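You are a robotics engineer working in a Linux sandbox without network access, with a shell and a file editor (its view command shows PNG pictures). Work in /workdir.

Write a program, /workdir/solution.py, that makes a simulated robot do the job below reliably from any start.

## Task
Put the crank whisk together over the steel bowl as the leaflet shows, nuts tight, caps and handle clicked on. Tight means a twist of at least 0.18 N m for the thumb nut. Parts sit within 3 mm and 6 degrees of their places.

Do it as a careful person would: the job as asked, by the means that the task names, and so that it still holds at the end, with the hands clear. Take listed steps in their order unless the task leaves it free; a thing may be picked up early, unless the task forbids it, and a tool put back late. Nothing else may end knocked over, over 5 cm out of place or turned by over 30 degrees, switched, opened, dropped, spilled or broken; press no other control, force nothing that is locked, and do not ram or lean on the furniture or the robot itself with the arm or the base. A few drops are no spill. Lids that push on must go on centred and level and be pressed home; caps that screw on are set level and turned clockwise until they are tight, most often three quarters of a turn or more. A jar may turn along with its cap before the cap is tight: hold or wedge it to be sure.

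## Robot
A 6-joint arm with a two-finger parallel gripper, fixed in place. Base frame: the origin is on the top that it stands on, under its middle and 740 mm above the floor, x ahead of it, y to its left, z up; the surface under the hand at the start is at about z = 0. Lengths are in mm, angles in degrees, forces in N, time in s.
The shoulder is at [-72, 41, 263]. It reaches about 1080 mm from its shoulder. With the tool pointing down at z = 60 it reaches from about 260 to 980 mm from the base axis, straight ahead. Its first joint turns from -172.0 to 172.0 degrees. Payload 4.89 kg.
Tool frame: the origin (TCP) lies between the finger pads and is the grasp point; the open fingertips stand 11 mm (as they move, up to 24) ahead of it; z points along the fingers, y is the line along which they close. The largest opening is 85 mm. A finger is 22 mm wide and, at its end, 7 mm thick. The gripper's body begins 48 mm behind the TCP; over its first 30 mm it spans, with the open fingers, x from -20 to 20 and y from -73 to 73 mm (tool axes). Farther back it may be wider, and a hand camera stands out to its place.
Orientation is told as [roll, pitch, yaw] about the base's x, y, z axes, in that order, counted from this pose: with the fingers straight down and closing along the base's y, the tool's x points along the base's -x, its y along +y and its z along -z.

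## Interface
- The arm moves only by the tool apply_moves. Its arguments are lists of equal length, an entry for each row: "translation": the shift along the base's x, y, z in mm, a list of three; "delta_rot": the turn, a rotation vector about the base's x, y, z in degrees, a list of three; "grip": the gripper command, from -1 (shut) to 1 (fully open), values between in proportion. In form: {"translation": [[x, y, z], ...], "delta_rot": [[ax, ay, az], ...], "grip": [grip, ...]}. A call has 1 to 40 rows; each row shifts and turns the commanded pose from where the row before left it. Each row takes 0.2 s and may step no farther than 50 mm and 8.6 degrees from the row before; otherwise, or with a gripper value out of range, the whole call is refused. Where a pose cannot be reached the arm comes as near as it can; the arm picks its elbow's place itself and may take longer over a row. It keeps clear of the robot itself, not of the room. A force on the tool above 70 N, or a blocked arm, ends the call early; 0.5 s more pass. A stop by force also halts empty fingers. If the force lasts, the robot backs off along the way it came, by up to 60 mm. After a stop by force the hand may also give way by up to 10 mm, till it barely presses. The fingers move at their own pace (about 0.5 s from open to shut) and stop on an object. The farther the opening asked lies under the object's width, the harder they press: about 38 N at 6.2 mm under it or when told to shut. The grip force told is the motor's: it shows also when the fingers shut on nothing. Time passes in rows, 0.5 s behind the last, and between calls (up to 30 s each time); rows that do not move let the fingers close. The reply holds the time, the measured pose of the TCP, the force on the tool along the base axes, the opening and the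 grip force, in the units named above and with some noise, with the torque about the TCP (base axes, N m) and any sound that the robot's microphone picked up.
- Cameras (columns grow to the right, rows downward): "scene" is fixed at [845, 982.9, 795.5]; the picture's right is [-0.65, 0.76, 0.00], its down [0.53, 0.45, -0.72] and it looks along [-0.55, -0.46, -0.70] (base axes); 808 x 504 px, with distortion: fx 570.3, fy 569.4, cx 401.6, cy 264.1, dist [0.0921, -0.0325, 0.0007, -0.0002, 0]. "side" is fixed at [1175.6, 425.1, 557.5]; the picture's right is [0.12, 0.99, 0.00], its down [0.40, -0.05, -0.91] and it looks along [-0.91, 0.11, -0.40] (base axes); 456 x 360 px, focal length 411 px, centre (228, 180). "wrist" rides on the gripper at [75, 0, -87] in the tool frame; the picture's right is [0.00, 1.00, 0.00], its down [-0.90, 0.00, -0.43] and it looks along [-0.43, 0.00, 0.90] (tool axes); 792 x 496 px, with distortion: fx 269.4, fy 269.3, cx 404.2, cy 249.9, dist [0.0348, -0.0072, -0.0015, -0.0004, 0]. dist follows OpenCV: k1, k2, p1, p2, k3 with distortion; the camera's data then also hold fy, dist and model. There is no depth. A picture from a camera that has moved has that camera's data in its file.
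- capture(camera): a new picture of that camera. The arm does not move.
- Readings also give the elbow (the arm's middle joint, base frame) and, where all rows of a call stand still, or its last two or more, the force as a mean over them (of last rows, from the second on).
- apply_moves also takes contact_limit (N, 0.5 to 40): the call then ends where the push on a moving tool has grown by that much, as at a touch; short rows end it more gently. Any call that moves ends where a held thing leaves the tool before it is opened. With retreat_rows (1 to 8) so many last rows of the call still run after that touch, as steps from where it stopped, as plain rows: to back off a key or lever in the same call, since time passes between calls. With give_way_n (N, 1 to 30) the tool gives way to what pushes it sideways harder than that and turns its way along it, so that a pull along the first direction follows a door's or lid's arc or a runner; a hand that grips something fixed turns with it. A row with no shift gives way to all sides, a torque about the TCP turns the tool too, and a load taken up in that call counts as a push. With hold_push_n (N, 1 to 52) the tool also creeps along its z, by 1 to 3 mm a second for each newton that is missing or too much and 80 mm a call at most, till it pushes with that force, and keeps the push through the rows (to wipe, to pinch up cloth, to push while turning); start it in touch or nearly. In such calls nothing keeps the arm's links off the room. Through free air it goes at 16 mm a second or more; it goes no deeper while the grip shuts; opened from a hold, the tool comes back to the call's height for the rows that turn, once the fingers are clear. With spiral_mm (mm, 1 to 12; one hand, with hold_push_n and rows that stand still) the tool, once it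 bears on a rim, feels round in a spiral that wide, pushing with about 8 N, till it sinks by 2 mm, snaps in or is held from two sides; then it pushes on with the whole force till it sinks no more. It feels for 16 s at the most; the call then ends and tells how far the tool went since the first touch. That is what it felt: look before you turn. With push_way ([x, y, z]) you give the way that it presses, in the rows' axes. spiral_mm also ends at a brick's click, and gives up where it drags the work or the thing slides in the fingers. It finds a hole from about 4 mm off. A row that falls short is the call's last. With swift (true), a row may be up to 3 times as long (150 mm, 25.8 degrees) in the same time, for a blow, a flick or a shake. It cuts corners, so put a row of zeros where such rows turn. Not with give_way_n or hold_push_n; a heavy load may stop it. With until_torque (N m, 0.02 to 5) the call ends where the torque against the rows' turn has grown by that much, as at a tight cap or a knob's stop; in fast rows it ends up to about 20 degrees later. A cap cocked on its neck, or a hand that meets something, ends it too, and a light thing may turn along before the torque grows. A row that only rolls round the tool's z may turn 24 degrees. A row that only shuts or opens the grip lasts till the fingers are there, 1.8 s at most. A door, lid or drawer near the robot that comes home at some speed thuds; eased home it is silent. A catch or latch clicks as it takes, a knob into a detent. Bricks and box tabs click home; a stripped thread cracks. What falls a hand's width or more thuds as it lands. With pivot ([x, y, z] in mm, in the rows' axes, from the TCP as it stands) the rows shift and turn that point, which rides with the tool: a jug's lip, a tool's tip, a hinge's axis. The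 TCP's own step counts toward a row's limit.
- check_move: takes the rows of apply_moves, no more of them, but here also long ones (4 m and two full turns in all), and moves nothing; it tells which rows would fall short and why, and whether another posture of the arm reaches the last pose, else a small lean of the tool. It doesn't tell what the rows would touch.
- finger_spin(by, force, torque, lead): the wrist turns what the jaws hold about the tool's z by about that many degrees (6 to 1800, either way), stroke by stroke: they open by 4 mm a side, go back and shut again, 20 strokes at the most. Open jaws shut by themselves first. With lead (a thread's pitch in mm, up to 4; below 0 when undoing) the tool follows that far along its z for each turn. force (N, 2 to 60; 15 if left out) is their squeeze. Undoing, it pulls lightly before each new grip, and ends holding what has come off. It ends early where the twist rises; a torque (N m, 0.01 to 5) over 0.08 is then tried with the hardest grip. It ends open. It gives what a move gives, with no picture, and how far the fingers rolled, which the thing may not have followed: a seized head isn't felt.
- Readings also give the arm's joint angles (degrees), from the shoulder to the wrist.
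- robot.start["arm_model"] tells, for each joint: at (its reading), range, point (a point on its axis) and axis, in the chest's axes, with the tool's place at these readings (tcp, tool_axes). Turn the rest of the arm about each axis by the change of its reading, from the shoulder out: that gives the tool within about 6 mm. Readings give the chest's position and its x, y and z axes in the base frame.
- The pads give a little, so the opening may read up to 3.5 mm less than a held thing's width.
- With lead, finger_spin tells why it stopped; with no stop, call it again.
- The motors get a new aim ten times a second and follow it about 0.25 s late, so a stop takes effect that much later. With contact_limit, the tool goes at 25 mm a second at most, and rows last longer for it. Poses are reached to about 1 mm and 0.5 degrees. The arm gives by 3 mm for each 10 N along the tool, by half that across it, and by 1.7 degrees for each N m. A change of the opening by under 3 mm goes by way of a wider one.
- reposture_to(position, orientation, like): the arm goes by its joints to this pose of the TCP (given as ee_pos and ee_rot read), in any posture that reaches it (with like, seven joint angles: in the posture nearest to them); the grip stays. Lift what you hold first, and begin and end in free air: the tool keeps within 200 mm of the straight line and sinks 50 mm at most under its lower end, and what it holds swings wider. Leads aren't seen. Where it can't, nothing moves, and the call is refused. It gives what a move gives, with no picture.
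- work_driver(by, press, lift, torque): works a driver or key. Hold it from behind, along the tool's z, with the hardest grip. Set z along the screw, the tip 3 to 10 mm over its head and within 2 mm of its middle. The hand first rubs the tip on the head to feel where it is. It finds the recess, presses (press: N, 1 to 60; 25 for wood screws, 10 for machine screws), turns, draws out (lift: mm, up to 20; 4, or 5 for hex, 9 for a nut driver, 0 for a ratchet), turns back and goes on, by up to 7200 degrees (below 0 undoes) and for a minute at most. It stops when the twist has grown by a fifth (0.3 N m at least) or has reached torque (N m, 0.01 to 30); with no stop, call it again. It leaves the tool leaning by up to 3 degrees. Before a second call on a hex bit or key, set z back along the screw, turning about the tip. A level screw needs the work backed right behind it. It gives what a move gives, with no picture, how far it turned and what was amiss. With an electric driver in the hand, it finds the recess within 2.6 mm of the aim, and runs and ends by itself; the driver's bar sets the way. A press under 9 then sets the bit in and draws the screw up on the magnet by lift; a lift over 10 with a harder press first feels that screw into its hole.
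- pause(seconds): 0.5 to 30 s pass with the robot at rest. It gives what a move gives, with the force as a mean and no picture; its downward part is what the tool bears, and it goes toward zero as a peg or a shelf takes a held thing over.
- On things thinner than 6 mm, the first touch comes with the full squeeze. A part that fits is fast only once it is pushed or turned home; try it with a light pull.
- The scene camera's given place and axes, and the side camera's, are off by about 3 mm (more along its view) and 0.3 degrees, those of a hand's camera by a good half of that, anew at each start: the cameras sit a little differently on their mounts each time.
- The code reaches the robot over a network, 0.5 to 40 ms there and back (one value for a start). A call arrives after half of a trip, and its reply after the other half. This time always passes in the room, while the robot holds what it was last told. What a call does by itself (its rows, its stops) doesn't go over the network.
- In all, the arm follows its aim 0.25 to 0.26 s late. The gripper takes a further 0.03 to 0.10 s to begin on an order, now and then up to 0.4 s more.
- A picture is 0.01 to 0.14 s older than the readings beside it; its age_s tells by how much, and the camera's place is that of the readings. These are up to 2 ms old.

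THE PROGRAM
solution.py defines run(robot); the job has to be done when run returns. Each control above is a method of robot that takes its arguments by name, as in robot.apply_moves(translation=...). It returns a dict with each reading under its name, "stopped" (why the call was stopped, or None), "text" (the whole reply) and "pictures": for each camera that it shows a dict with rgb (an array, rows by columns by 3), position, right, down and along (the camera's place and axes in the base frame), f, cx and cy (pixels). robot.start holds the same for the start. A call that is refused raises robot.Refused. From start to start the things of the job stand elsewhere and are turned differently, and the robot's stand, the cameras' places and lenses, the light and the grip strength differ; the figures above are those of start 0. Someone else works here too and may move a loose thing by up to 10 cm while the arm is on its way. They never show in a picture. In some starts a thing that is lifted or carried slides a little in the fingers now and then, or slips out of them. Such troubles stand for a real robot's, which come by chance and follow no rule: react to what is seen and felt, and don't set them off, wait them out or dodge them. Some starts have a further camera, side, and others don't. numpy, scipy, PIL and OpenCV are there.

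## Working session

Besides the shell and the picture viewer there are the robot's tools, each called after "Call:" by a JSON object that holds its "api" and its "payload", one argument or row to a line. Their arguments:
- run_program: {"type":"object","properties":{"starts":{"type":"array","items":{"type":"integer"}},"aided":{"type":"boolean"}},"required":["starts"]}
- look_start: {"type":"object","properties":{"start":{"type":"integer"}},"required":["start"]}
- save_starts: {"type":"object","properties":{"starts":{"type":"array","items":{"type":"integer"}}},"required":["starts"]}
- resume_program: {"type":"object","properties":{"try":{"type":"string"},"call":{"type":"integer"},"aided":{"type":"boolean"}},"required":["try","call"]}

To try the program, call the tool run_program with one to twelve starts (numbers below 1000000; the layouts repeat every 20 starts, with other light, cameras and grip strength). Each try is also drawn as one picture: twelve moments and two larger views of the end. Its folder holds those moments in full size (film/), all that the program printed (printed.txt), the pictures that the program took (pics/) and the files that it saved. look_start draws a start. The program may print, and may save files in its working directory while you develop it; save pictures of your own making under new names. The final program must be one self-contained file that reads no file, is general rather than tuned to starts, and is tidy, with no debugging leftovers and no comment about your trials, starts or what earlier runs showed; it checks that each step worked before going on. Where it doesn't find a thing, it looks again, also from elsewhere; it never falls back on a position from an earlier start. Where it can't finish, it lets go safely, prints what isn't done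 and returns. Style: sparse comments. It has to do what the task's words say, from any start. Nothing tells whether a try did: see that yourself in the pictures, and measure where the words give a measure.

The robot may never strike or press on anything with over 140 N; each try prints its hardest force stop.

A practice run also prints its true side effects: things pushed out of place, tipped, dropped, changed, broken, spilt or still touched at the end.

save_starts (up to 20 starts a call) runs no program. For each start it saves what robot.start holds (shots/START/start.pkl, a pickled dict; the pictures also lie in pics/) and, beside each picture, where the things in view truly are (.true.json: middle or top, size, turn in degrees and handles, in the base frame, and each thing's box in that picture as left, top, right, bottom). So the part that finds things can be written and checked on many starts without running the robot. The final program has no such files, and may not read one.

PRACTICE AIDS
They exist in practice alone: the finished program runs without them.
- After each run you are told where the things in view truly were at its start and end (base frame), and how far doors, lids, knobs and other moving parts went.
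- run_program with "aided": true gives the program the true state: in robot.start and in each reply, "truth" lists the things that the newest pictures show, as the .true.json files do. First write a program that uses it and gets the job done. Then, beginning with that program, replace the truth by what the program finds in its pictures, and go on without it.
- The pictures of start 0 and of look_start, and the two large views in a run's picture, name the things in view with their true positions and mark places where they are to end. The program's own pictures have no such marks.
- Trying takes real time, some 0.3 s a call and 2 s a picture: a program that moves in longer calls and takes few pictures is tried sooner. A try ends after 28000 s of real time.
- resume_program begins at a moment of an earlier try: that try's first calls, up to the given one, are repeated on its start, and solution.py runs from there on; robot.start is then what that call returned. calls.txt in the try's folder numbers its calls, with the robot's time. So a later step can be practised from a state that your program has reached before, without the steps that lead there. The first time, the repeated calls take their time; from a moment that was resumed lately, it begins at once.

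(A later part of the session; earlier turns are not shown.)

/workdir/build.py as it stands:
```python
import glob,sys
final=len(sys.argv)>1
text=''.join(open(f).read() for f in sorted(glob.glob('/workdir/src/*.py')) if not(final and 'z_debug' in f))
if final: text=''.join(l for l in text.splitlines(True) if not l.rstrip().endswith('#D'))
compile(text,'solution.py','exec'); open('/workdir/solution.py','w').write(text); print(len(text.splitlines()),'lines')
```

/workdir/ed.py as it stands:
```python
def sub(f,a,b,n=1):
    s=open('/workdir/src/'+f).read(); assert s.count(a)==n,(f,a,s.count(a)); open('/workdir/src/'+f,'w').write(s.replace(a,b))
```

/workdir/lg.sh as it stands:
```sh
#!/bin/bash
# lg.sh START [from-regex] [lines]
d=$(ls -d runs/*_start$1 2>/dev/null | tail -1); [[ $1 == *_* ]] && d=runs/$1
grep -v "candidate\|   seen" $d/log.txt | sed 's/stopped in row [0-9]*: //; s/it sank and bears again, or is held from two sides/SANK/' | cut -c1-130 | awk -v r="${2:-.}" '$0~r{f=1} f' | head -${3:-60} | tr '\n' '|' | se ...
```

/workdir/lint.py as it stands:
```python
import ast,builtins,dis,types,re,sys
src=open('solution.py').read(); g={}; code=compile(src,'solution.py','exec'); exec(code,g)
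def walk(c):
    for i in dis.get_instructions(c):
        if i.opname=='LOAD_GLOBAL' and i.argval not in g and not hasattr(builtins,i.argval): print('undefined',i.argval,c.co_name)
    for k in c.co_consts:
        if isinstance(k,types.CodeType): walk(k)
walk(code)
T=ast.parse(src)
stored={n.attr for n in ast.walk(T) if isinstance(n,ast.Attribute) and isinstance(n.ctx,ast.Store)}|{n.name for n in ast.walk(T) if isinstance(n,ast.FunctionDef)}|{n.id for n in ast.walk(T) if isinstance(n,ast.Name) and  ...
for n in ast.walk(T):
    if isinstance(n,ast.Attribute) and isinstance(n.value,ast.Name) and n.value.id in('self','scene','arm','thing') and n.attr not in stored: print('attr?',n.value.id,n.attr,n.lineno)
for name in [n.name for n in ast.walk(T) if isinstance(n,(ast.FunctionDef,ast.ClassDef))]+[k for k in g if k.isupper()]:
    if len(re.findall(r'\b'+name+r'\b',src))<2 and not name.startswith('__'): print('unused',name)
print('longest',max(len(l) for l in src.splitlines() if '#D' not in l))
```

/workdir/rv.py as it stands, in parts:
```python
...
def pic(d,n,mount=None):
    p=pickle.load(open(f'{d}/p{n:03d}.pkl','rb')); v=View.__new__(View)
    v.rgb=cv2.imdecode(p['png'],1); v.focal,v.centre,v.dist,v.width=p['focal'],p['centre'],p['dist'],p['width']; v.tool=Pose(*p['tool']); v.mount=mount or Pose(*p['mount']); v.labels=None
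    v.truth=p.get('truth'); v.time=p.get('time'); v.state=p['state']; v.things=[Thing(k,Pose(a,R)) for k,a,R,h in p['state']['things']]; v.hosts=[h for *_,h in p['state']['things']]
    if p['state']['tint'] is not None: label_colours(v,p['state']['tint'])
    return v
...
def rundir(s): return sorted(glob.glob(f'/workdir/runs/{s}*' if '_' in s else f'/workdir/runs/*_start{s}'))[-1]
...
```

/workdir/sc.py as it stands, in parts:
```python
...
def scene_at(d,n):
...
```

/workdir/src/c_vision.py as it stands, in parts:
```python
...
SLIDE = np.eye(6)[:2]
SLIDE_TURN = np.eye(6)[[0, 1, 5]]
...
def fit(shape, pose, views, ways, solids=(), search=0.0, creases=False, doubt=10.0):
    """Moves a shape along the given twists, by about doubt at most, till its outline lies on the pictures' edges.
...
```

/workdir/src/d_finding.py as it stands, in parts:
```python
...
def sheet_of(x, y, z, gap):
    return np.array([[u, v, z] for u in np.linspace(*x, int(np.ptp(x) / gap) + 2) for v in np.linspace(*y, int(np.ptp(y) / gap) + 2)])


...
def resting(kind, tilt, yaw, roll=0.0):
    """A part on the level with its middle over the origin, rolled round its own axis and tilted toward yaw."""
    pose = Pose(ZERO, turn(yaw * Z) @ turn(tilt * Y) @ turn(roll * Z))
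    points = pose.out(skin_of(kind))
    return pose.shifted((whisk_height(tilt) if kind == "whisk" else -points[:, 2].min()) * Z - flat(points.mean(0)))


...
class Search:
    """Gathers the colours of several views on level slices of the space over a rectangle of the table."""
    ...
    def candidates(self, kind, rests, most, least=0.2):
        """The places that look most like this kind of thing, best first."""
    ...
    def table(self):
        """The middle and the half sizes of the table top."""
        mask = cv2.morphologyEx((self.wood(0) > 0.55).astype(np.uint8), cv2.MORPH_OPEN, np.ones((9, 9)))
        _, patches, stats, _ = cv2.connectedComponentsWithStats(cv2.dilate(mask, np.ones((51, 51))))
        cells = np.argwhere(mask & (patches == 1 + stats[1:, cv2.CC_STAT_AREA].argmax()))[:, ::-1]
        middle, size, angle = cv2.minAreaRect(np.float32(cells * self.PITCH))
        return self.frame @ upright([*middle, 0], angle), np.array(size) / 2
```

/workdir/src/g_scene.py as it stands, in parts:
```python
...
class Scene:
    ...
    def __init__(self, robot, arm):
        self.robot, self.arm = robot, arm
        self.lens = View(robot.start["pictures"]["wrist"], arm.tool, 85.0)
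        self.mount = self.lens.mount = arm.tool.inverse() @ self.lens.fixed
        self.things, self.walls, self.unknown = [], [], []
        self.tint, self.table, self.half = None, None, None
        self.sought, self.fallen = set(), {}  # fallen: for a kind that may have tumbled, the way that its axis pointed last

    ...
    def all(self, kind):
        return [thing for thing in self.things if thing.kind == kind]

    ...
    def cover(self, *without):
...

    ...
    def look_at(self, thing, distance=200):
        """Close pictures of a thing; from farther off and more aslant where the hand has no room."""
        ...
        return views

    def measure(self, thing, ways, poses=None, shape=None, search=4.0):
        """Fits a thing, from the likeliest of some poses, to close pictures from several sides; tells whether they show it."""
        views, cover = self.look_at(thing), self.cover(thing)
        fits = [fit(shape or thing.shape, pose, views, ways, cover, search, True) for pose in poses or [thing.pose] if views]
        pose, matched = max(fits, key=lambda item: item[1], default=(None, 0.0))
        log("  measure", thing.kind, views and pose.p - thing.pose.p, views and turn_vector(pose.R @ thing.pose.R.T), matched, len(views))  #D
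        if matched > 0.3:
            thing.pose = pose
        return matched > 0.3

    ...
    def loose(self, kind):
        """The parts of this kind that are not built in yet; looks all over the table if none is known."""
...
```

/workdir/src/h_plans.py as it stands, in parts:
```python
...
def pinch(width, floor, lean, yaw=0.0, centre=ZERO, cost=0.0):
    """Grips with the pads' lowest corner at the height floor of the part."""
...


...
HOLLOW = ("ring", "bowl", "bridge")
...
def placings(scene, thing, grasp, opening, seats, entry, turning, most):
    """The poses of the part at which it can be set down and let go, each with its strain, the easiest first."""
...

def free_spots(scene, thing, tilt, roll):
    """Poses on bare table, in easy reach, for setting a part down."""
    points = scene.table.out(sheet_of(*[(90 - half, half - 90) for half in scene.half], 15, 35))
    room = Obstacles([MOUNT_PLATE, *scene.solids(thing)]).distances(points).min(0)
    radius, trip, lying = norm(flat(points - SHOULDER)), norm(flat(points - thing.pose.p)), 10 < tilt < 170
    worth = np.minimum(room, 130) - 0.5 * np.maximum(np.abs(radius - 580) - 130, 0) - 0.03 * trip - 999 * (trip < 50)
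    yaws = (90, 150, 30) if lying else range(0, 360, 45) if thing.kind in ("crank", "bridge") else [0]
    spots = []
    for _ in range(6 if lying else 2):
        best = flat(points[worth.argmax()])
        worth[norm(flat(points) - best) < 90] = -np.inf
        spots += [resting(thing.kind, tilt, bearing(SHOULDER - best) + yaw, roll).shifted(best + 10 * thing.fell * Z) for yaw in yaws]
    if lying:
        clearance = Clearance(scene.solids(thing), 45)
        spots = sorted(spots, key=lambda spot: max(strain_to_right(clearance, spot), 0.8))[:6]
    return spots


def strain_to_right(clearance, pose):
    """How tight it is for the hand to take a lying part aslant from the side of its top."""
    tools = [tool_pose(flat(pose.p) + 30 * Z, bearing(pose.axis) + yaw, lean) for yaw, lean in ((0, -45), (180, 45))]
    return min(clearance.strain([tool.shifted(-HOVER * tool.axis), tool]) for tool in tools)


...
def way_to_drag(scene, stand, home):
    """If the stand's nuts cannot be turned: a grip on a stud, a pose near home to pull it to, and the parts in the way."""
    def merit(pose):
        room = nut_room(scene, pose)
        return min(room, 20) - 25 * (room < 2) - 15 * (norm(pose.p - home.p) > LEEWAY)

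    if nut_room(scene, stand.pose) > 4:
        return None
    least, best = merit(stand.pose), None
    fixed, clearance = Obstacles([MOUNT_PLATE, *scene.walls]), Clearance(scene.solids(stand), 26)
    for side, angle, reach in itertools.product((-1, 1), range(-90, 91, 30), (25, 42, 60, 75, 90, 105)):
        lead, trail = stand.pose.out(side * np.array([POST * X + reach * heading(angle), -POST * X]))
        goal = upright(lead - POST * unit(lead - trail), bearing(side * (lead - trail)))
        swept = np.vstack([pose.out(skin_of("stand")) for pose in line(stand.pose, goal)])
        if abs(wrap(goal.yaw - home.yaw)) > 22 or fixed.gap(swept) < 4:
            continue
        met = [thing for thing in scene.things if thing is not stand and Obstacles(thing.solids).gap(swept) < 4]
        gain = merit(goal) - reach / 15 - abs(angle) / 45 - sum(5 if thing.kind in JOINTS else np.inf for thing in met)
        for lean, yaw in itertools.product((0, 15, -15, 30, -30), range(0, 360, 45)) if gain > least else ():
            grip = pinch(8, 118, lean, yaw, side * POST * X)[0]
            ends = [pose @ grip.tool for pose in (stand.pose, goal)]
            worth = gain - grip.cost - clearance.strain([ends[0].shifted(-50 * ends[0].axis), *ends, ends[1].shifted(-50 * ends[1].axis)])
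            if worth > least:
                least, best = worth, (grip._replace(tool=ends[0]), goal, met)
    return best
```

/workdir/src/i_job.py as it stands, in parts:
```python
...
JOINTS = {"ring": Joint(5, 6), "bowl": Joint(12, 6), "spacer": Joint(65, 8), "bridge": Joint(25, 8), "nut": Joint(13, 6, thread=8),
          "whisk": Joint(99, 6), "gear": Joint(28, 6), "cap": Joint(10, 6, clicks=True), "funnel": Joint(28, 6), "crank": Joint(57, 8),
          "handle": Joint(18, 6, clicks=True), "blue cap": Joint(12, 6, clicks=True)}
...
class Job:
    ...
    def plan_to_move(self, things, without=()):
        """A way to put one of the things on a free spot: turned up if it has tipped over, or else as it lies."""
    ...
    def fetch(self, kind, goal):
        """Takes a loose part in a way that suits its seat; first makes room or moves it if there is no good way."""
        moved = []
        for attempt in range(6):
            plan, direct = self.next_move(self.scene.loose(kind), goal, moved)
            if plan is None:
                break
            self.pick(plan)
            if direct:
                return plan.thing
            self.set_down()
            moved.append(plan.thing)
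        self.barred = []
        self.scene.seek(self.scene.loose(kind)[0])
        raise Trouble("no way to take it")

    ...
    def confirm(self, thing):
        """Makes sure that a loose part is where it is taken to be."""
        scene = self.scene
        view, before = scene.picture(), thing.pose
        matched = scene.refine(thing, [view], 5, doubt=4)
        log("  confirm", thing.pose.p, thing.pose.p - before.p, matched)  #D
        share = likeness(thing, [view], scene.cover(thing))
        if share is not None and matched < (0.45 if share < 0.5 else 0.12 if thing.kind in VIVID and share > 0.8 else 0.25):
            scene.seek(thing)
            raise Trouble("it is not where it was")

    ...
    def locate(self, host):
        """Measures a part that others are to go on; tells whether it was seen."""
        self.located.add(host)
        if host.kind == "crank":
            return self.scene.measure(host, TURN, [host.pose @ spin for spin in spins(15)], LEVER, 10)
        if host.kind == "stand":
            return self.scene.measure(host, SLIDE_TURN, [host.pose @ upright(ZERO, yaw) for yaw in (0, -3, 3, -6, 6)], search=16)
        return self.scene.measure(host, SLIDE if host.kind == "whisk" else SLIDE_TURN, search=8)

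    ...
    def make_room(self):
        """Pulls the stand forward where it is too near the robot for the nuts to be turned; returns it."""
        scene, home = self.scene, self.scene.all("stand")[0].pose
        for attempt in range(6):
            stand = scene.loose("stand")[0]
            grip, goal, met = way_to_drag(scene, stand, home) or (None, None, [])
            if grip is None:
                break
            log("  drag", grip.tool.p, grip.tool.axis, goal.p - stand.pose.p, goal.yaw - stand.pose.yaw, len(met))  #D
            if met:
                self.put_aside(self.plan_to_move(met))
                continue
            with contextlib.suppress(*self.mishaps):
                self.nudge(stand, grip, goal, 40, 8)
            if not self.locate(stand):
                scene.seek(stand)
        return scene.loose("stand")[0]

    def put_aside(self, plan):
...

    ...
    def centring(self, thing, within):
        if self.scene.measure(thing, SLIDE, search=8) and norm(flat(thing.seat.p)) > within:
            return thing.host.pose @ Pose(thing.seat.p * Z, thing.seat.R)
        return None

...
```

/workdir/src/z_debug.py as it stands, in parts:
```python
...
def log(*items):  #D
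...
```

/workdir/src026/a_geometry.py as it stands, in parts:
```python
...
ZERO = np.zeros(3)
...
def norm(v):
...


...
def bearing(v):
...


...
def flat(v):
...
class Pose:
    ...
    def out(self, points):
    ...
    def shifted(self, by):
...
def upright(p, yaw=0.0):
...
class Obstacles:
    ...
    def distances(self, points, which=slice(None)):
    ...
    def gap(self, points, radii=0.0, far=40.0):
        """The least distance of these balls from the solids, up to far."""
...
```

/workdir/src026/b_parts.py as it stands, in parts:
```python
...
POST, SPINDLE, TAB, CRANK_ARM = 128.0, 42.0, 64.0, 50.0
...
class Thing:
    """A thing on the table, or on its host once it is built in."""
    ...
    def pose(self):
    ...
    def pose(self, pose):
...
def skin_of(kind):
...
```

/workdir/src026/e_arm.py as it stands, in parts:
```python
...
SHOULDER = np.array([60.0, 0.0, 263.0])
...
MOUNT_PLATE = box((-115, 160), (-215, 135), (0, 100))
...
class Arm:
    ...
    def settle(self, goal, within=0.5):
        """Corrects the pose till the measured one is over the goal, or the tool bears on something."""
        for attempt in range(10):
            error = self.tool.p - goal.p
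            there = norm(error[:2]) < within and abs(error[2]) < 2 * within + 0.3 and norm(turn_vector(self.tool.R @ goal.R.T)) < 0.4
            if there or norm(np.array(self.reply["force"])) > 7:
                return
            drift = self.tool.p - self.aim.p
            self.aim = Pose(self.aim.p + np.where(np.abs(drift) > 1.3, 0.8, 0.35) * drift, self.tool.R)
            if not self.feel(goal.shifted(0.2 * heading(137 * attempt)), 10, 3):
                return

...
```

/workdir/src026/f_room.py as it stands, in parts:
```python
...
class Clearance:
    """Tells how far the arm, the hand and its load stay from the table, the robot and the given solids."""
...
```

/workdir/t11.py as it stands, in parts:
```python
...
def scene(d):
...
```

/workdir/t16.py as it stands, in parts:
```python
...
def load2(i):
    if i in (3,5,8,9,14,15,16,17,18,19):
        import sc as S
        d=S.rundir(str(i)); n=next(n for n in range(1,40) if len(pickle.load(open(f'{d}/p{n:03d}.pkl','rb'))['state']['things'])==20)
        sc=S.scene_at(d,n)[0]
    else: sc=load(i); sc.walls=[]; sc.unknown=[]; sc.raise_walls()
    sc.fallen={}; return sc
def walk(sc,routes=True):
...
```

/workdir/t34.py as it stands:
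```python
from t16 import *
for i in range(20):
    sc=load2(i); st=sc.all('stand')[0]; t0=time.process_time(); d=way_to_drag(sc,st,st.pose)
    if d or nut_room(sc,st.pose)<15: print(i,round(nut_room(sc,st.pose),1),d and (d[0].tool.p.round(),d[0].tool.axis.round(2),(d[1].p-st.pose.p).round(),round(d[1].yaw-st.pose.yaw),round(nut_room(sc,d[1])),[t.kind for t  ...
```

```bash
cd /workdir && grep -n "def gap" -A10 src/a_geometry.py && python3 - <<'E'
from ed import sub
s=open('src/h_plans.py').read()
a=s.index('def free_spots'); b=s.index('def strain_to_right')
s=s[:a]+'''def free_spots(scene, thing, tilt, roll):
    """Poses on bare table, in easy reach, for setting a part down."""
    solids, lying = scene.solids(thing), 10 < tilt < 170
    taken, clearance = Obstacles([MOUNT_PLATE, *solids, *scene.reserved]), Clearance(solids, 45)
    points = scene.table.out(sheet_of(*[(90 - half, half - 90) for half in scene.half], 15, 35))
    radius, trip = norm(flat(points - SHOULDER)), norm(flat(points - thing.pose.p))
    worth = np.minimum(taken.distances(points).min(0), 130) - 0.5 * np.maximum(np.abs(radius - 580) - 130, 0) - 0.03 * trip - 999 * (trip < 50)
    yaws = (90, 150, 30) if lying else range(0, 360, 45) if thing.kind in ("crank", "bridge") else [0]
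    spots = []
    for _ in range(8):
        best = flat(points[worth.argmax()])
        worth[norm(flat(points) - best) < 90] = -np.inf
        spots += [resting(thing.kind, tilt, bearing(SHOULDER - best) + yaw, roll).shifted(best + 10 * thing.fell * Z) for yaw in yaws]
    gaps = {spot: taken.gap(spot.out(skin_of(thing.kind))) for spot in spots}

    def tightness(spot):
        return max(30 - gaps[spot], 0) / 10 + (max(strain_to_right(clearance, spot), 0.8) if lying else 0)

    return sorted((spot for spot in spots if gaps[spot] > 8), key=tightness)[:2 * len(yaws)]


'''+s[b:]
open('src/h_plans.py','w').write(s)
sub('g_scene.py','self.things, self.walls, self.unknown = [], [], []','self.things, self.walls, self.unknown, self.reserved = [], [], [], []')
sub('h_plans.py','''        for lean, yaw in itertools.product((0, 15, -15, 30, -30), range(0, 360, 45)) if gain > least else ():
            grip = pinch(8, 118, lean, yaw, side * POST * X)[0]
''','''        for lean, yaw in itertools.product((0, 15, -15, 30, -30), (90, -90, 70, -70, 110, -110)) if gain > least else ():
            grip = pinch(8, 118, lean, angle + yaw, side * POST * X, abs(abs(yaw) - 90) / 8)[0]
''')
sub('i_job.py','''            if met:
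                self.put_aside(self.plan_to_move(met))
                continue
''','''            if met:
                scene.reserved = Thing("stand", goal).solids
                self.put_aside(self.plan_to_move(met))
                continue
''')
sub('i_job.py','''        scene = self.scene
        for thing in [thing for thing in scene.things if thing.kind in JOINTS and thing.kind not in HOLLOW]:
''','''        scene = self.scene
        scene.reserved = site
        for thing in [thing for thing in scene.things if thing.kind in JOINTS and thing.kind not in HOLLOW]:
''')
sub('i_job.py','''        for attempt in range(6):
            stand = scene.loose("stand")[0]''','''        for attempt in range(10):
            stand = scene.loose("stand")[0]''')
E
cat sc.py; sed -i 's/sc.fallen={}; return sc/sc.fallen={}; sc.reserved=[]; sc.sought=set(); return sc/' t16.py; sed -i 's/for i in range(20)/for i in (10,15,16,19)/' t34.py
cat >> t34.py <<'E'
    if d and d[2]:
        sc.reserved=Thing('stand',d[1]).solids; J=Job.__new__(Job); J.scene=sc; J.barred=[]; t=d[2][0]
        S=free_spots(sc,t,0,0); pl=J.plan_to_move([t]); print('  ',len(S),pl and pl.cost,[(round(a,1),p.p.round().tolist(),round(p.yaw)) for a,p in placings(sc,t,pl.grip.tool,52,S,0,0,8)][:3])
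E
python3 t34.py
```

```text
185:    def gap(self, points, radii=0.0, far=40.0):
186-        """The least distance of these balls from the solids, up to far."""
187-        middle = points[::max(len(points) // 16, 1)].mean(0)
188-        near = self.distances(middle[None])[:, 0] < (norm(points - middle) + radii).max() + far
189-        return float((self.distances(points, near) - radii).min(initial=far)) if near.any() else far
190-
191-
192-def hidden_by(solids, points, eye):
193-    hidden = np.zeros(np.shape(points)[:-1], bool)
194-    for solid in solids:
195-        hidden |= solid.hides(points, eye)
from rv import *
class FakeArm:
    def __init__(s,tool,w): s.tool=s.pose=s.aim=tool; s.width=s.opening=w
    def reaches(s,p): return True
    def follow(s,p,*a,**k): s.tool=s.pose=s.aim=p[-1]
def scene_at(d,n):
    v=pic(d,n); sc=Scene.__new__(Scene); sc.arm=FakeArm(v.tool,v.width); sc.mount=v.mount; sc.lens=pic(d,n); st=v.state
    sc.things=v.things; sc.tint=st['tint']; sc.half=st['half']; sc.table=Pose(*st['table']); sc.arm.held=None
    poses=[t.pose for t in v.things]
    for t,h,p in zip(v.things,v.hosts,poses):
        if h is not None:
            t.host=sc.arm if h<0 else v.things[h]; t.seat=(v.tool if h<0 else poses[h]).inverse()@p
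            if h<0: sc.arm.held=t
    sc.unknown=[]; sc.fallen={}; sc.walls=[]; first=next(P for P in (pickle.load(open(f,"rb"))["state"]["things"] for f in sorted(glob.glob(d+"/p*.pkl"))) if len(P)>=5); now=sc.things; sc.things=[Thing(k,Pose(a,R)) for k,a,R,h in first]; sc.raise_walls(); sc.things=now; return sc,v
10 -22.2 (array([490., 125., 142.]), array([ 0.,  0., -1.]), array([42.,  0.,  0.]), 0, 32, []) 12.6
15 -41.9 (array([ 266., -294.,  142.]), array([ 0.,  0., -1.]), array([102.,  25.,   0.]), 0, 13, ['bridge']) 13.7
   6 2.029778407383698 [(np.float64(2.1), [487.0, 185.0, 0.0], -160), (np.float64(2.7), [506.0, 185.0, 0.0], 155), (np.float64(3.5), [486.0, 140.0, 0.0], -25)]
16 -31.1 (array([-84., 316., 144.]), array([-0.18, -0.19, -0.97]), array([-24.,  19.,   0.]), -13, 23, ['bridge']) 12.6
   16 1.0795464354548752 [(np.float64(0.7), [535.0, 514.0, 0.0], -43), (np.float64(0.7), [528.0, 531.0, 0.0], -88), (np.float64(0.8), [570.0, 515.0, 0.0], 47)]
19 -0.2 (array([548., 127., 142.]), array([ 0.,  0., -1.]), array([24.,  8.,  0.]), 0, 25, []) 12.5
```

```bash
cd /workdir && sed -i 's/sc.unknown=\[\]; sc.fallen={};/sc.unknown=[]; sc.reserved=[]; sc.sought=set(); sc.fallen={};/' sc.py && python3 build.py && python3 lint.py
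```

```text
2207 lines
longest 146
```

Call:
{"api": "run_program", "payload": {
  "starts": [15],
  "aided": true
}}

```text
start 15: the program ran to its end; ended at 327 s after 141 calls; force stops 0; side effects: none; picture: runs/029_start15/film.png
truly, at the start (base frame, mm): whisk stand middle [142.0, -324.0, 79.0], turned -166.0 degrees; bowl ring middle [211.0, -76.0, 6.0], turned -80.0 degrees; footed steel bowl middle [478.0, -17.0, 52.0], turned 173.0 degrees; gear bridge middle [447.0, -330.0, 37.0], turned -98.0 degrees; spacer middle [27.0, -616.0, 20.0], turned -123.0 degrees; wire whisk middle [311.0, -721.0, 22.0], turned -175.0 degrees; small gear middle [46.0, -497.0, 9.0], turned 39.0 degrees; spacer middle [109.0, -730.0, 20.0], turned 174.0 degrees; wire whisk middle [257.0, -843.0, 22.0], turned -5.0 degrees; small gear middle [83.0, -574.0, 9.0], turned -94.0 degrees; crank gear middle [44.0, -768.0, 32.0], turned 99.0 degrees; sugar funnel middle [437.0, -765.0, 116.0], turned -107.0 degrees; thumb nut middle [286.0, -488.0, 8.0], turned 87.0 degrees; spindle cap middle [254.0, -558.0, 7.0], turned -145.0 degrees; thumb nut middle [224.0, -704.0, 8.0], turned -140.0 degrees; spindle cap middle [302.0, -571.0, 7.0], turned 109.0 degrees
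truly, at the end (base frame, mm): whisk stand middle [236.0, -293.0, 79.0], turned -167.0 degrees; bowl ring middle [240.0, -308.0, 29.0], turned -122.0 degrees; footed steel bowl middle [478.0, -17.0, 52.0], turned 173.0 degrees; gear bridge middle [497.0, 159.0, 37.0], turned -160.0 degrees; spacer middle [27.0, -616.0, 20.0], turned -123.0 degrees; wire whisk middle [311.0, -721.0, 22.0], turned -175.0 degrees; small gear middle [46.0, -497.0, 9.0], turned 39.0 degrees; spacer middle [109.0, -730.0, 20.0], turned 174.0 degrees; wire whisk middle [257.0, -843.0, 22.0], turned -5.0 degrees; small gear middle [83.0, -574.0, 9.0], turned -94.0 degrees; crank gear middle [44.0, -768.0, 32.0], turned 99.0 degrees; sugar funnel middle [437.0, -765.0, 116.0], turned -107.0 degrees; thumb nut middle [286.0, -488.0, 8.0], turned 87.0 degrees; spindle cap middle [254.0, -558.0, 7.0], turned -145.0 degrees; thumb nut middle [224.0, -704.0, 8.0], turned -140.0 degrees; spindle cap middle [302.0, -571.0, 7.0], turned 109.0 degrees
Stopped, as the test ends here. Not built in: bowl, spacer, spacer, bridge, nut, nut, whisk, whisk, gear, gear, cap, cap, funnel, crank, handle, blue cap.
```

```bash
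cd /workdir && ./lg.sh 15 'drag' 70 | cut -c1-1500; python3 - <<'E'
import rv
d=rv.rundir('15')
import glob
for n in range(20,len(glob.glob(d+'/p*.pkl'))+1):
    v=rv.pic(d,n); st=[t for t in v.things if t.kind=='stand'][0]
    print(n,st.pose.p.round(1),round(st.pose.yaw,1),[(t['centre'],t['yaw']) for t in v.truth if 'stand' in t['name']])
E
```

```text
  drag [266.0 -293.7 142.3] [0 0 -1.0] [102.0 24.9 0] 0 1|plan bridge 0 0 41.50 62 2.05 ([0 0 40.0])|pic 23|confirm [419.2 -326.9 0] [-0.3 -0.2 0] 0.98|width 41.10 41.50|pic 24|held [0.1 0 0] 0.72|pic 25|in hand 0.18 0.71|pic 26|confirm [487.1 185.3 0] [0.2 -0.1 0] 0.98|drag [266.0 -293.7 142.3] [0 0 -1.0] [102.0 24.9 0] 0 0|way 7.96|pic 27|pic 28|pic 29|measure stand [-3.6 -9.6 0] [0 0 6.0] 0.43 3|site blue cap None 1.69|site nut None 1.49
== ring 0 270.10 121.41|plan ring 0 30 12 30 6.99 ([0 0 40.0])|pic 30|confirm [210.9 -76.3 0] [0.2 -0.6 0] 0.75|width 10.10 12|pic 31|held [0.9 0 0.5] 0.49|way -7.42|pic 32|in hand 1.19 0.86|at [-0.1 -0.3 5.1] [-1.3 1.6 3.7]|at [-0.1 -0.3 5.1] [-0.7 1.9 7.7]|pic 33|share 1|pic 34|pic 35|pic 36|measure ring [-2.1 0.6 0] [0 0 0] 0.21 3|adjust ring [0 0 18.0] 160
== bowl 0 324.60 132.58|STOPPED Traceback (most recent call last):|File "solution.py", line 2147, in run|job.assemble()|~~~~~~~~~~~~^^|File "solution.py", line 1717, in assemble|bowl = self.install("bowl", stand, recess)|File "solution.py", line 1741, in install|if self.done >= UNTIL: raise Missing("the test ends here")  #D|^^^^^^^^^^^^^^^^^^^^^^^^^^^^^^^^^^^|<run_path>.Missing: the test ends here||END 324.60 132.58 301 MB|
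20 [ 141.7 -324.1    0. ] -166.3 [([142.0, -324.0, 79.0], -166.0)]
21 [ 141.7 -324.1    0. ] -166.3 [([142.0, -324.0, 79.0], -166.0)]
22 [ 141.7 -324.1    0. ] -166.3 [([142.0, -324.0, 79.0], -166.0)]
23 [ 141.7 -324.1    0. ] -166.3 [([142.0, -324.0, 79.0], -166.0)]
24 [ 141.7 -324.1    0. ] -166.3 [([142.0, -324.0, 79.0], -166.0)]
25 [ 141.7 -324.1    0. ] -166.3 [([142.0, -324.0, 79.0], -166.0)]
26 [ 141.7 -324.1    0. ] -166.3 [([142.0, -324.0, 79.0], -166.0)]
27 [ 243.7 -299.2    0. ] -166.3 [([236.0, -293.0, 79.0], -167.0)]
28 [ 243.7 -299.2    0. ] -166.3 [([236.0, -293.0, 79.0], -167.0)]
29 [ 243.7 -299.2    0. ] -166.3 [([236.0, -293.0, 79.0], -167.0)]
30 [ 240.1 -308.8    0. ] -160.3 [([236.0, -293.0, 79.0], -167.0)]
31 [ 240.1 -308.8    0. ] -160.3 [([236.0, -293.0, 79.0], -167.0)]
32 [ 240.1 -308.8    0. ] -160.3 [([236.0, -293.0, 79.0], -167.0)]
33 [ 240.1 -308.8    0. ] -160.3 [([236.0, -293.0, 79.0], -167.0)]
34 [ 240.1 -308.8    0. ] -160.3 [([236.0, -293.0, 79.0], -167.0)]
35 [ 240.1 -308.8    0. ] -160.3 [([236.0, -293.0, 79.0], -167.0)]
36 [ 240.1 -308.8    0. ] -160.3 [([236.0, -293.0, 79.0], -167.0)]
```

```bash
cd /workdir && grep -n "^def fit" -A48 src/c_vision.py; cat > t52.py <<'E'
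from sc import *
import time
d=rundir('029_start15'); sc,v=scene_at(d,29); st=sc.all('stand')[0]; views=[pic(d,n) for n in (27,28,29)]; cover=sc.cover(st)
for yaw in (0,-3,3,-6,6):
    p,m=fit(st.shape,st.pose@upright(ZERO,yaw),views,SLIDE_TURN,cover,16,True); print(yaw,p.p.round(1),round(p.yaw,1),round(m,2))
t0=time.time()
S=Search(views,Pose(flat(st.pose.p)),(230,230),[t for t in sc.things if t is not st])
c=S.candidates('stand',[upright(ZERO,st.pose.yaw+y) for y in range(-24,25,2)],2); print(time.time()-t0)
for t in c:
    p,m=fit(st.shape,t.pose,views,SLIDE_TURN,cover,8,True); print(t.pose.p,t.pose.yaw,t.score,p.p.round(1),round(p.yaw,1),round(m,2))
E
python3 t52.py; grep -h "measure stand" runs/02[3-8]*/log.txt | awk '{print $(NF-1)}' | sort | tr '\n' ' '; echo; grep -h "measure bridge" runs/02[3-8]*/log.txt | awk '{print $(NF-1)}' | sort | tr '\n' ' '; echo; grep -h "measure bowl" runs/02[3-8]*/log.txt | awk '{print $(NF-1)}' | sort | tr '\n' ' ';echo; grep -h "measure whisk" runs/02[3-8]*/log.txt | awk '{print $(NF-1)}' | sort | tr '\n' ' '
```

```text
126:def fit(shape, pose, views, ways, solids=(), search=0.0, creases=False, doubt=10.0):
127-    """Moves a shape along the given twists, by about doubt at most, till its outline lies on the pictures' edges.
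128-
129-    The first two twists are searched over a wider range. Returns the pose and the share of the outline that is matched."""
130-    def traces(reach):
131-        found = [Trace(view, shape, pose, solids, reach, creases) for view in views]
132-        found = [trace for trace in found if len(trace.place)]
133-        return found, [trace.slopes(pose, ways) for trace in found]
134-
135-    if search:
136-        nearest = min(norm(view.camera.p - pose.p) for view in views)
137-        pitch = nearest / views[0].focal[0]
138-        found, slopes = traces(np.ceil(1.5 * search / pitch) + 2)
139-        steps = np.linspace(-search, search, 2 * int(min(np.ceil(search / pitch), 16)) + 1)
140-        grid = np.array(list(itertools.product(steps, repeat=len(ways[:2]))))
141-        grid = grid[norm(grid) <= search + 1e-6]
142-        if found:
143-            worth = sum(trace.score(grid @ slope[:, :2].T) for trace, slope in zip(found, slopes))
144-            worth *= 1 - 0.08 * (norm(grid) / search) ** 2
145-            pose = pose.nudged(grid[worth.argmax()] @ ways[:2])
146-    matched, gone = 0.0, np.zeros(len(ways))
147-    for spread in (3.0, 2.0, 1.2, 1.0):
148-        found, slopes = traces(np.ceil(2 * spread))
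149-        if sum(len(trace.place) for trace in found) < 12:
150-            return pose, 0.0
151-        offsets, weights = np.hstack([trace.nearest_edges(spread) for trace in found])
152-        jacobian = np.c_[np.vstack(slopes), np.ones(len(offsets))]
153-        prior = len(offsets) * np.r_[0.006 / np.square(doubt) * np.ones(len(ways)), 0.02]
154-        step = robust_step(jacobian, offsets, weights, 0.5 * spread, prior, np.r_[gone, 0])
155-        pose, gone = pose.nudged(step[:-1] @ ways), gone + step[:-1]
156-        matched = np.mean(weights * (np.abs(offsets - jacobian @ step) < 0.8))
157-    return pose, matched
158-
159-
160-def calibrate(mount, views, things):
161-    """Finds how the hand camera sits on the tool from several views of upright things; changes mount and their poses."""
162-    for spread in (4.0, 3.0, 2.0, 1.2, 1.0, 1.0):
163-        blocks, edges = [], []
164-        for index, thing in enumerate(things):
165-            others = [solid for other in things if other is not thing for solid in other.cover]
166-            for trace in (Trace(view, thing.shape, thing.pose, others, np.ceil(2 * spread)) for view in views):
167-                if len(trace.place):
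168-                    block = np.zeros((len(trace.place), 6 + 4 * len(things)))
169-                    block[:, :6] = 20 * np.array([trace.shift(thing.pose, trace.view.tool @ mount.nudged(0.05 * way)) for way in FREE]).T
170-                    block[:, 6 + 4 * index:10 + 4 * index] = np.c_[trace.slopes(thing.pose, SLIDE_TURN), np.ones(len(block))]
171-                    blocks.append(block)
172-                    edges.append(trace.nearest_edges(spread))
173-        step = robust_step(np.vstack(blocks), *np.hstack(edges), 0.5 * spread, np.r_[0.1, 0.1, 0.1, 5, 5, 5, [0.02, 0.02, 0.02, 5] * len(things)])
174-        better = mount.nudged(step[:6])
0 [ 236.2 -295.7    0. ] -166.4 0.41
-3 [ 234.9 -289.5    0. ] -169.2 0.41
3 [ 237.9 -302.1    0. ] -163.4 0.41
-6 [ 237.9 -304.5    0. ] -172.5 0.33
6 [ 240.1 -308.8    0. ] -160.3 0.43
0.23106861114501953
[ 233.18 -291.65    0.  ] -168.2565738221508 0.862 [ 235.8 -293.4    0. ] -167.5 0.66
0.42 0.43 0.50 0.53 0.55 0.60 0.60 0.60 0.61 0.61 0.63 0.64 0.65 0.67 0.68 0.68 0.69 0.70 0.72 0.72 0.73 0.74 
0.66 0.81 0.82 0.83 0.83 0.84 0.86 0.86 0.86 0.87 0.87 0.88 0.88 0.89 0.89 0.89 0.89 0.89 0.89 0.90 0.90 0.91 0.92 0.92 
0.36 0.40 0.47 0.49 0.51 0.53 0.56 0.56 0.57 0.57 0.58 0.59 0.59 0.60 0.60 0.61 0.61 0.61 0.61 0.62 0.62 0.63 0.65 0.66 0.66 0.67 0.67 0.68 0.69 0.69 0.70 0.70 0.70 0.70 0.71 0.71 0.71 0.71 0.71 0.72 0.72 0.73 0.73 0.75 0.76 0.76 0.77 0.77 0.79 
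0.52 0.54 0.55 0.55 0.57 0.57 0.58 0.58 0.58 0.59 0.59 0.59 0.59 0.60 0.60 0.61 0.62 0.62 0.63 0.63 0.63 0.63 0.63 0.64 0.64 0.64 0.65 0.65 0.65 0.66 0.66 0.67 0.67 0.68 0.68 0.68 0.69 0.70 0.72 0.73 0.74 0.76 
```

```bash
cd /workdir && python3 - <<'E'
from ed import sub
sub('g_scene.py','''        views, cover = self.look_at(thing), self.cover(thing)
        fits = [fit(shape or thing.shape, pose, views, ways, cover, search, True) for pose in poses or [thing.pose] if views]
''','''        views, cover, poses = self.look_at(thing), self.cover(thing), poses or [thing.pose]
        if views and thing.kind == "stand":
            rests = [upright(ZERO, thing.pose.yaw + yaw) for yaw in range(-24, 25, 2)]
            poses += [seen.pose for seen in Search(views, Pose(flat(thing.pose.p)), (230, 230)).candidates("stand", rests, 1)]
        fits = [fit(shape or thing.shape, pose, views, ways, cover, search, True) for pose in poses if views]
''')
sub('i_job.py','''        if host.kind == "stand":
            return self.scene.measure(host, SLIDE_TURN, [host.pose @ upright(ZERO, yaw) for yaw in (0, -3, 3, -6, 6)], search=16)
''','')
sub('i_job.py','''        if self.scene.measure(thing, SLIDE, search=8) and norm(flat(thing.seat.p)) > within:
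''','''        poses = [Pose(flat(thing.pose.p) + z * Z, thing.pose.R) for z in ((18, 22) if thing.kind == "ring" else (18,))]
        if self.scene.measure(thing, SLIDE, poses, search=8) and norm(flat(thing.seat.p)) > within:
''')
E
cat > t53.py <<'E'
from sc import *
import re
for d in sorted(glob.glob('/workdir/runs/02[5-9]_start*')):
    L=open(d+'/log.txt').read().splitlines()
    for i,l in enumerate(L):
        if 'measure stand' in l:
            ns=[int(x.split()[1]) for x in L[i-3:i] if 'pic' in x]
            sc,v=scene_at(d,ns[-1]); st=sc.all('stand')[0]; views=[pic(d,n) for n in ns]
            sc.look_at=lambda t:views; out=[]
            dev.log=lambda *a: out.append(a)
            sc.measure(st,SLIDE_TURN,search=8)
            tr=[(t['centre'],t['yaw']) for t in v.truth if 'stand' in t['name']][0]
            print(d[-11:],(st.pose.p-tr[0])[:2].round(1),round((st.pose.yaw-tr[1]+90)%180-90,1),round(out[0][-2],2),l.split()[-2])
E
python3 t53.py; ./lg.sh 027_start19 '== gear' 60 | cut -c1-1300
```

```text
025_start10 [-0.   0.3] 0.4 0.42 0.42
025_start10 [-0.1  0.7] -0.3 0.55 0.55
025_start10 [ 0.3 -0.1] 0.2 0.59 0.60
025_start16 [0.2 0.4] -0.2 0.6 0.60
025_start16 [0.2 0.2] -0.2 0.61 0.61
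025_start16 [0.3 0.3] -0.2 0.64 0.64
027_start10 [-0.2 -0.2] 0.3 0.72 0.72
027_start15 [ 0.  -0.3] -0.2 0.67 0.43
027_start15 [-2.5 11.2] -5.5 0.5 0.50
027_start15 [-0.2 -0.2] -0.1 0.65 0.65
027_start15 [-0.2 -0.2] -0.2 0.72 0.72
027_start16 [0.4 0.4] 0.3 0.54 0.53
027_start19 [0.1 0.4] -0.2 0.7 0.70
/027_start3 [-0.1 -0.6] 0.2 0.68 0.68
/027_start4 [-0.3  0.3] -0.0 0.61 0.61
/027_start4 [-0.3  0. ] 0.1 0.69 0.69
/027_start4 [-0.3  0.3] -0.1 0.67 0.67
/027_start4 [-0.1  0.1] -0.1 0.6 0.60
028_start15 [-0.5  0.1] -0.1 0.74 0.74
028_start15 [-0.6  0.3] -0.0 0.63 0.63
028_start15 [-0.1 -0.2] -0.0 0.68 0.68
028_start15 [0.  0.2] -0.1 0.73 0.73
029_start15 [-0.2 -0.4] -0.5 0.66 0.43
== gear 0 1097.20 181.14|pic 98|pic 99|pic 100|measure whisk [0.1 -0.1 0] [0 0 0] 0.64 3|plan gear 0 0 27 45 3.01 ([0 0 40.0])|pic 101|confirm [730.0 94.0 0] [-0.5 0.2 0] 0.65|width 26.80 27|pic 102|held [-0.4 0 0] 0.48|TEST DROP gear 75 60|pic 103|in hand -0.19 0.59|! call 283 None heard: thud|TROUBLE test drop
== gear 1 1140.80 193.26|pic 104|pic 105|pic 106|gone ()|plan gear 0 15 27 45 4.85 ([0 0 40.0])|pic 107|confirm [805.8 600.3 0] [0.5 -0.2 0] 0.51|width 26.90 27|pic 108|held [-0.5 0 -0.1] 0.43|pic 109|in hand 0.61 0.49|at [0.3 -0.3 15.7] [-2.0 0.4 5.9]|at [0.4 -0.3 15.7] [-1.1 0.2 5.3]|felt [0.8 -0.4 11.1] [-2.3 0 6.1]|at [0.8 -0.5 10.8] [-2.2 0.5 5.3]|! call 305 SANK|felt [-1.3 -0.7 10.9] [1.0 1.0 0.5]|pic 110|in hand 1.59 0.46|pic 111|in hand -0.51 0.48|at [0 0.4 8.4] [0.2 0.4 -0.6]|at [-0.3 0.3 1.7] [-0.9 0.6 6.5]|at [-0.2 0.3 1.7] [-1.0 -0.3 6.9]|pic 112|share 1
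== gear 0 1234.90 207.11|pic 113|pic 114|pic 115|measure whisk [0.7 -0.5 0] [0 0 0] 0.64 3|pic 116|pic 117|pic 118|pic 119|gone ((cap 0.69))|pic 120|pic 121|pic 122|pic 123|pic 124|pic 125|
```

```bash
cd /workdir && cat > t54.py <<'E'
from sc import *
d=rundir('027_start15'); L=open(d+'/log.txt').read().splitlines()
i=[i for i,l in enumerate(L) if 'measure stand' in l][1]
ns=[int(x.split()[1]) for x in L[i-3:i] if 'pic' in x]; print(ns)
sc,v=scene_at(d,ns[-1]); st=sc.all('stand')[0]; views=[pic(d,n) for n in ns]; cover=sc.cover(st)
print([(t['centre'],t['yaw']) for t in v.truth if 'stand' in t['name']],st.pose.p,st.pose.yaw)
for known in ([],[t for t in sc.things if t is not st and t.kind not in('ring','bowl','bridge')]):
  S=Search(views,Pose(flat(st.pose.p)),(230,230),known)
  for t in S.candidates('stand',[upright(ZERO,st.pose.yaw+y) for y in range(-24,25,2)],2):
    p,m=fit(st.shape,t.pose,views,SLIDE_TURN,cover,8,True); print(t.pose.p,t.pose.yaw,t.score,p.p.round(1),round(p.yaw,1),round(m,2))
import os; os.system('python3 rv.py 027_start15 3 0.6 - '+' '.join(map(str,ns)))
E
python3 t54.py
```

```text
[34, 35, 36]
[([142.0, -324.0, 79.0], -166.0)] [ 139.82 -312.94    0.  ] 8.708371469557779
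[ 141.32 -323.44    0.  ] 14.708371469557779 0.796 [ 141.3 -322.6    0. ] 14.6 0.39
[ 141.32 -323.44    0.  ] 14.708371469557779 0.796 [ 141.3 -322.6    0. ] 14.6 0.39
```

View /workdir/v/a.png

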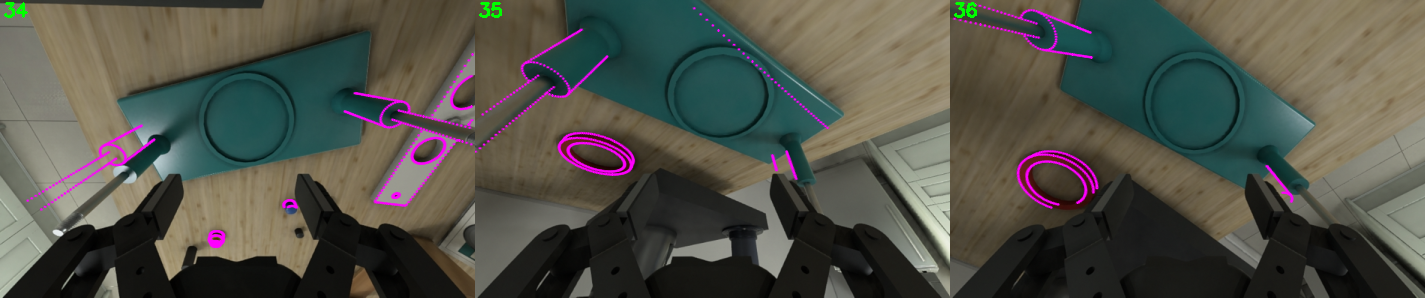

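```bash
cd /workdir && sed -n 52,123p src/c_vision.py; sed -n 198,239p src/a_geometry.py
```

```text
    if not len(grid):
        return np.zeros((*np.shape(pixels)[:-1], *image.shape[2:]), np.float32)
    values = cv2.remap(image, padded, None, cv2.INTER_LINEAR, borderMode=cv2.BORDER_REPLICATE)
    return values.reshape(-1, *image.shape[2:])[:len(grid)].reshape(*np.shape(pixels)[:-1], *image.shape[2:])


class Trace:
    """A shape's outline in one view, with the picture's edge strength across each of its samples."""
    STEP = 0.5

    def __init__(self, view, shape, pose, solids, reach, creases=False):
        place, tangent, out = shape.outline(pose.into(view.camera.p), creases)
        own = [solid.moved(pose) for solid in shape.cover]
        seen = view.shows(pose.out(place + 0.8 * out), [*own, *solids])
        self.view, self.place, self.share = view, place[seen], seen.mean() if len(seen) else 0.0
        points = pose.out(self.place)
        self.pixel = view.project(points)
        ahead = unit(view.project(points + 0.1 * tangent[seen] @ pose.R.T) - self.pixel)
        normal = ahead[:, ::-1] * [1, -1]
        outward = view.project(points + 0.1 * out[seen] @ pose.R.T) - self.pixel
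        self.normal = normal * np.where((normal * outward).sum(1) < 0, -1, 1)[:, None]
        self.offsets = np.arange(-reach - 1, reach + 1.01, self.STEP)
        across = self.pixel[:, None] + self.offsets[:, None] * self.normal[:, None]
        image = view.contrast()
        profile = sum(sample(image, across + s * ahead[:, None]) for s in (-1, 0, 1)) / 3
        self.strength = norm(ndimage.gaussian_filter1d(profile, 1.3, axis=1, order=1, mode="nearest")) / self.STEP

    def shift(self, pose, camera=None):
        """How far the samples lie outside their first places, in pixels, at another pose."""
        return ((self.view.project(pose.out(self.place), camera) - self.pixel) * self.normal).sum(-1)

    def slopes(self, pose, ways):
        return 20 * np.array([self.shift(pose.nudged(0.05 * way)) for way in ways]).T

    def score(self, shifts):
        index = np.clip(np.rint((shifts - self.offsets[0]) / self.STEP).astype(int), 0, len(self.offsets) - 1)
        s = self.strength[np.arange(len(self.place)), index]
        return (s / (s + 8)).sum(-1)

    def nearest_edges(self, spread):
        """The offset of the likeliest edge at each sample, and its weight."""
        s = self.strength
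        peak = (s[:, 1:-1] >= s[:, :-2]) & (s[:, 1:-1] > s[:, 2:])
        worth = peak * np.sqrt(s[:, 1:-1]) * np.exp(-0.5 * (self.offsets[1:-1] / spread) ** 2)
        rows, best = np.arange(len(s)), worth.argmax(1) + 1
        a, b, c = s[rows, best - 1], s[rows, best], s[rows, best + 1]
        fine = np.clip(0.5 * (a - c) / np.minimum(a - 2 * b + c, -1e-6), -1, 1)
        return self.offsets[best] + fine * self.STEP, peak.any(1) * b ** 2 / (b ** 2 + 16)


def robust_step(jacobian, offsets, weights, scale, prior, gone=0.0):
    step = np.zeros(jacobian.shape[1])
    for width in (4 * scale, 2 * scale, scale, scale):
        w = weights / (1 + ((offsets - jacobian @ step) / width) ** 2) ** 2
        step = np.linalg.solve(jacobian.T @ (w[:, None] * jacobian) + np.diag(prior), jacobian.T @ (w * offsets) - prior * gone)
    return step


SLIDE = np.eye(6)[:2]
SLIDE_TURN = np.eye(6)[[0, 1, 5]]
TURN = np.eye(6)[[5]]
SHIFT = np.eye(6)[:3]
FREE = np.eye(6)


def slides(*directions):
    return np.c_[np.array(directions), np.zeros((len(directions), 3))]


def swings(*axes, lever=ZERO):
    """Turns about a pivot from which the shape's origin lies at lever."""
    return np.c_[np.radians(np.cross(axes, lever)), axes]

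def rim(radius, z, face=1, x=0.0, y=0.0, hole=False):
    """Edge samples of a circle: place, tangent and the normals of the two faces that meet there."""
    out = circle(int(np.clip(4 * radius, 24, 120)))
    return np.stack([radius * out + [x, y, z], np.cross(Z, out), face * Z + 0 * out, -out if hole else out], 1)


def ridge(a, b, first, second, gap=3.0):
    a, b = np.array(a, float), np.array(b, float)
    count = int(np.clip(norm(b - a) / gap, 4, 50))
    return np.array([[a + (b - a) * (i + 0.5) / count, unit(b - a), first, second] for i in range(count)])


def top_ridges(x, y, z):
    return np.vstack([ridge([x[0], v, z], [x[1], v, z], Z, s * Y) for v, s in zip(y, (-1, 1))]
                     + [ridge([u, y[0], z], [u, y[1], z], Z, s * X) for u, s in zip(x, (-1, 1))])


class Shape:
    """Solids for clearance and hiding; edges and the flanks of rods for fitting to pictures."""

    def __init__(self, solids, edges=(), flanks=(), cover=None):
        self.solids, self.flanks = solids, flanks
        self.cover = solids if cover is None else cover
        self.edges = np.vstack(edges) if len(edges) else np.zeros((0, 4, 3))

    def outline(self, eye, creases):
        """Places, tangents and outward directions of the edges seen from eye, in the shape's axes."""
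        place, tangent, first, second = self.edges.transpose(1, 0, 2)
        sight = unit(eye - place)
        a, b = (first * sight).sum(1), (second * sight).sum(1)
        keep = (a * b < 0) | (creases & (a > 0) & (b > 0))
        parts = [np.stack([place, tangent, unit(first + second)], 1)[keep]]
        for flank in self.flanks:
            offset, radius, half = flat(eye - flank.pose.p), flank.half[0], flank.half[2]
            if norm(offset) > 1.5 * radius:
                for side in (-1, 1):
                    out = heading(bearing(offset) + side * np.degrees(np.arccos(radius / norm(offset))))
                    count = max(3, int(half))
                    parts.append(np.array([[flank.pose.p + radius * out + h * Z, Z, out]
                                           for h in (np.arange(count) + 0.5) / count * 2 * half - half]))
        return np.vstack(parts).transpose(1, 0, 2)
```

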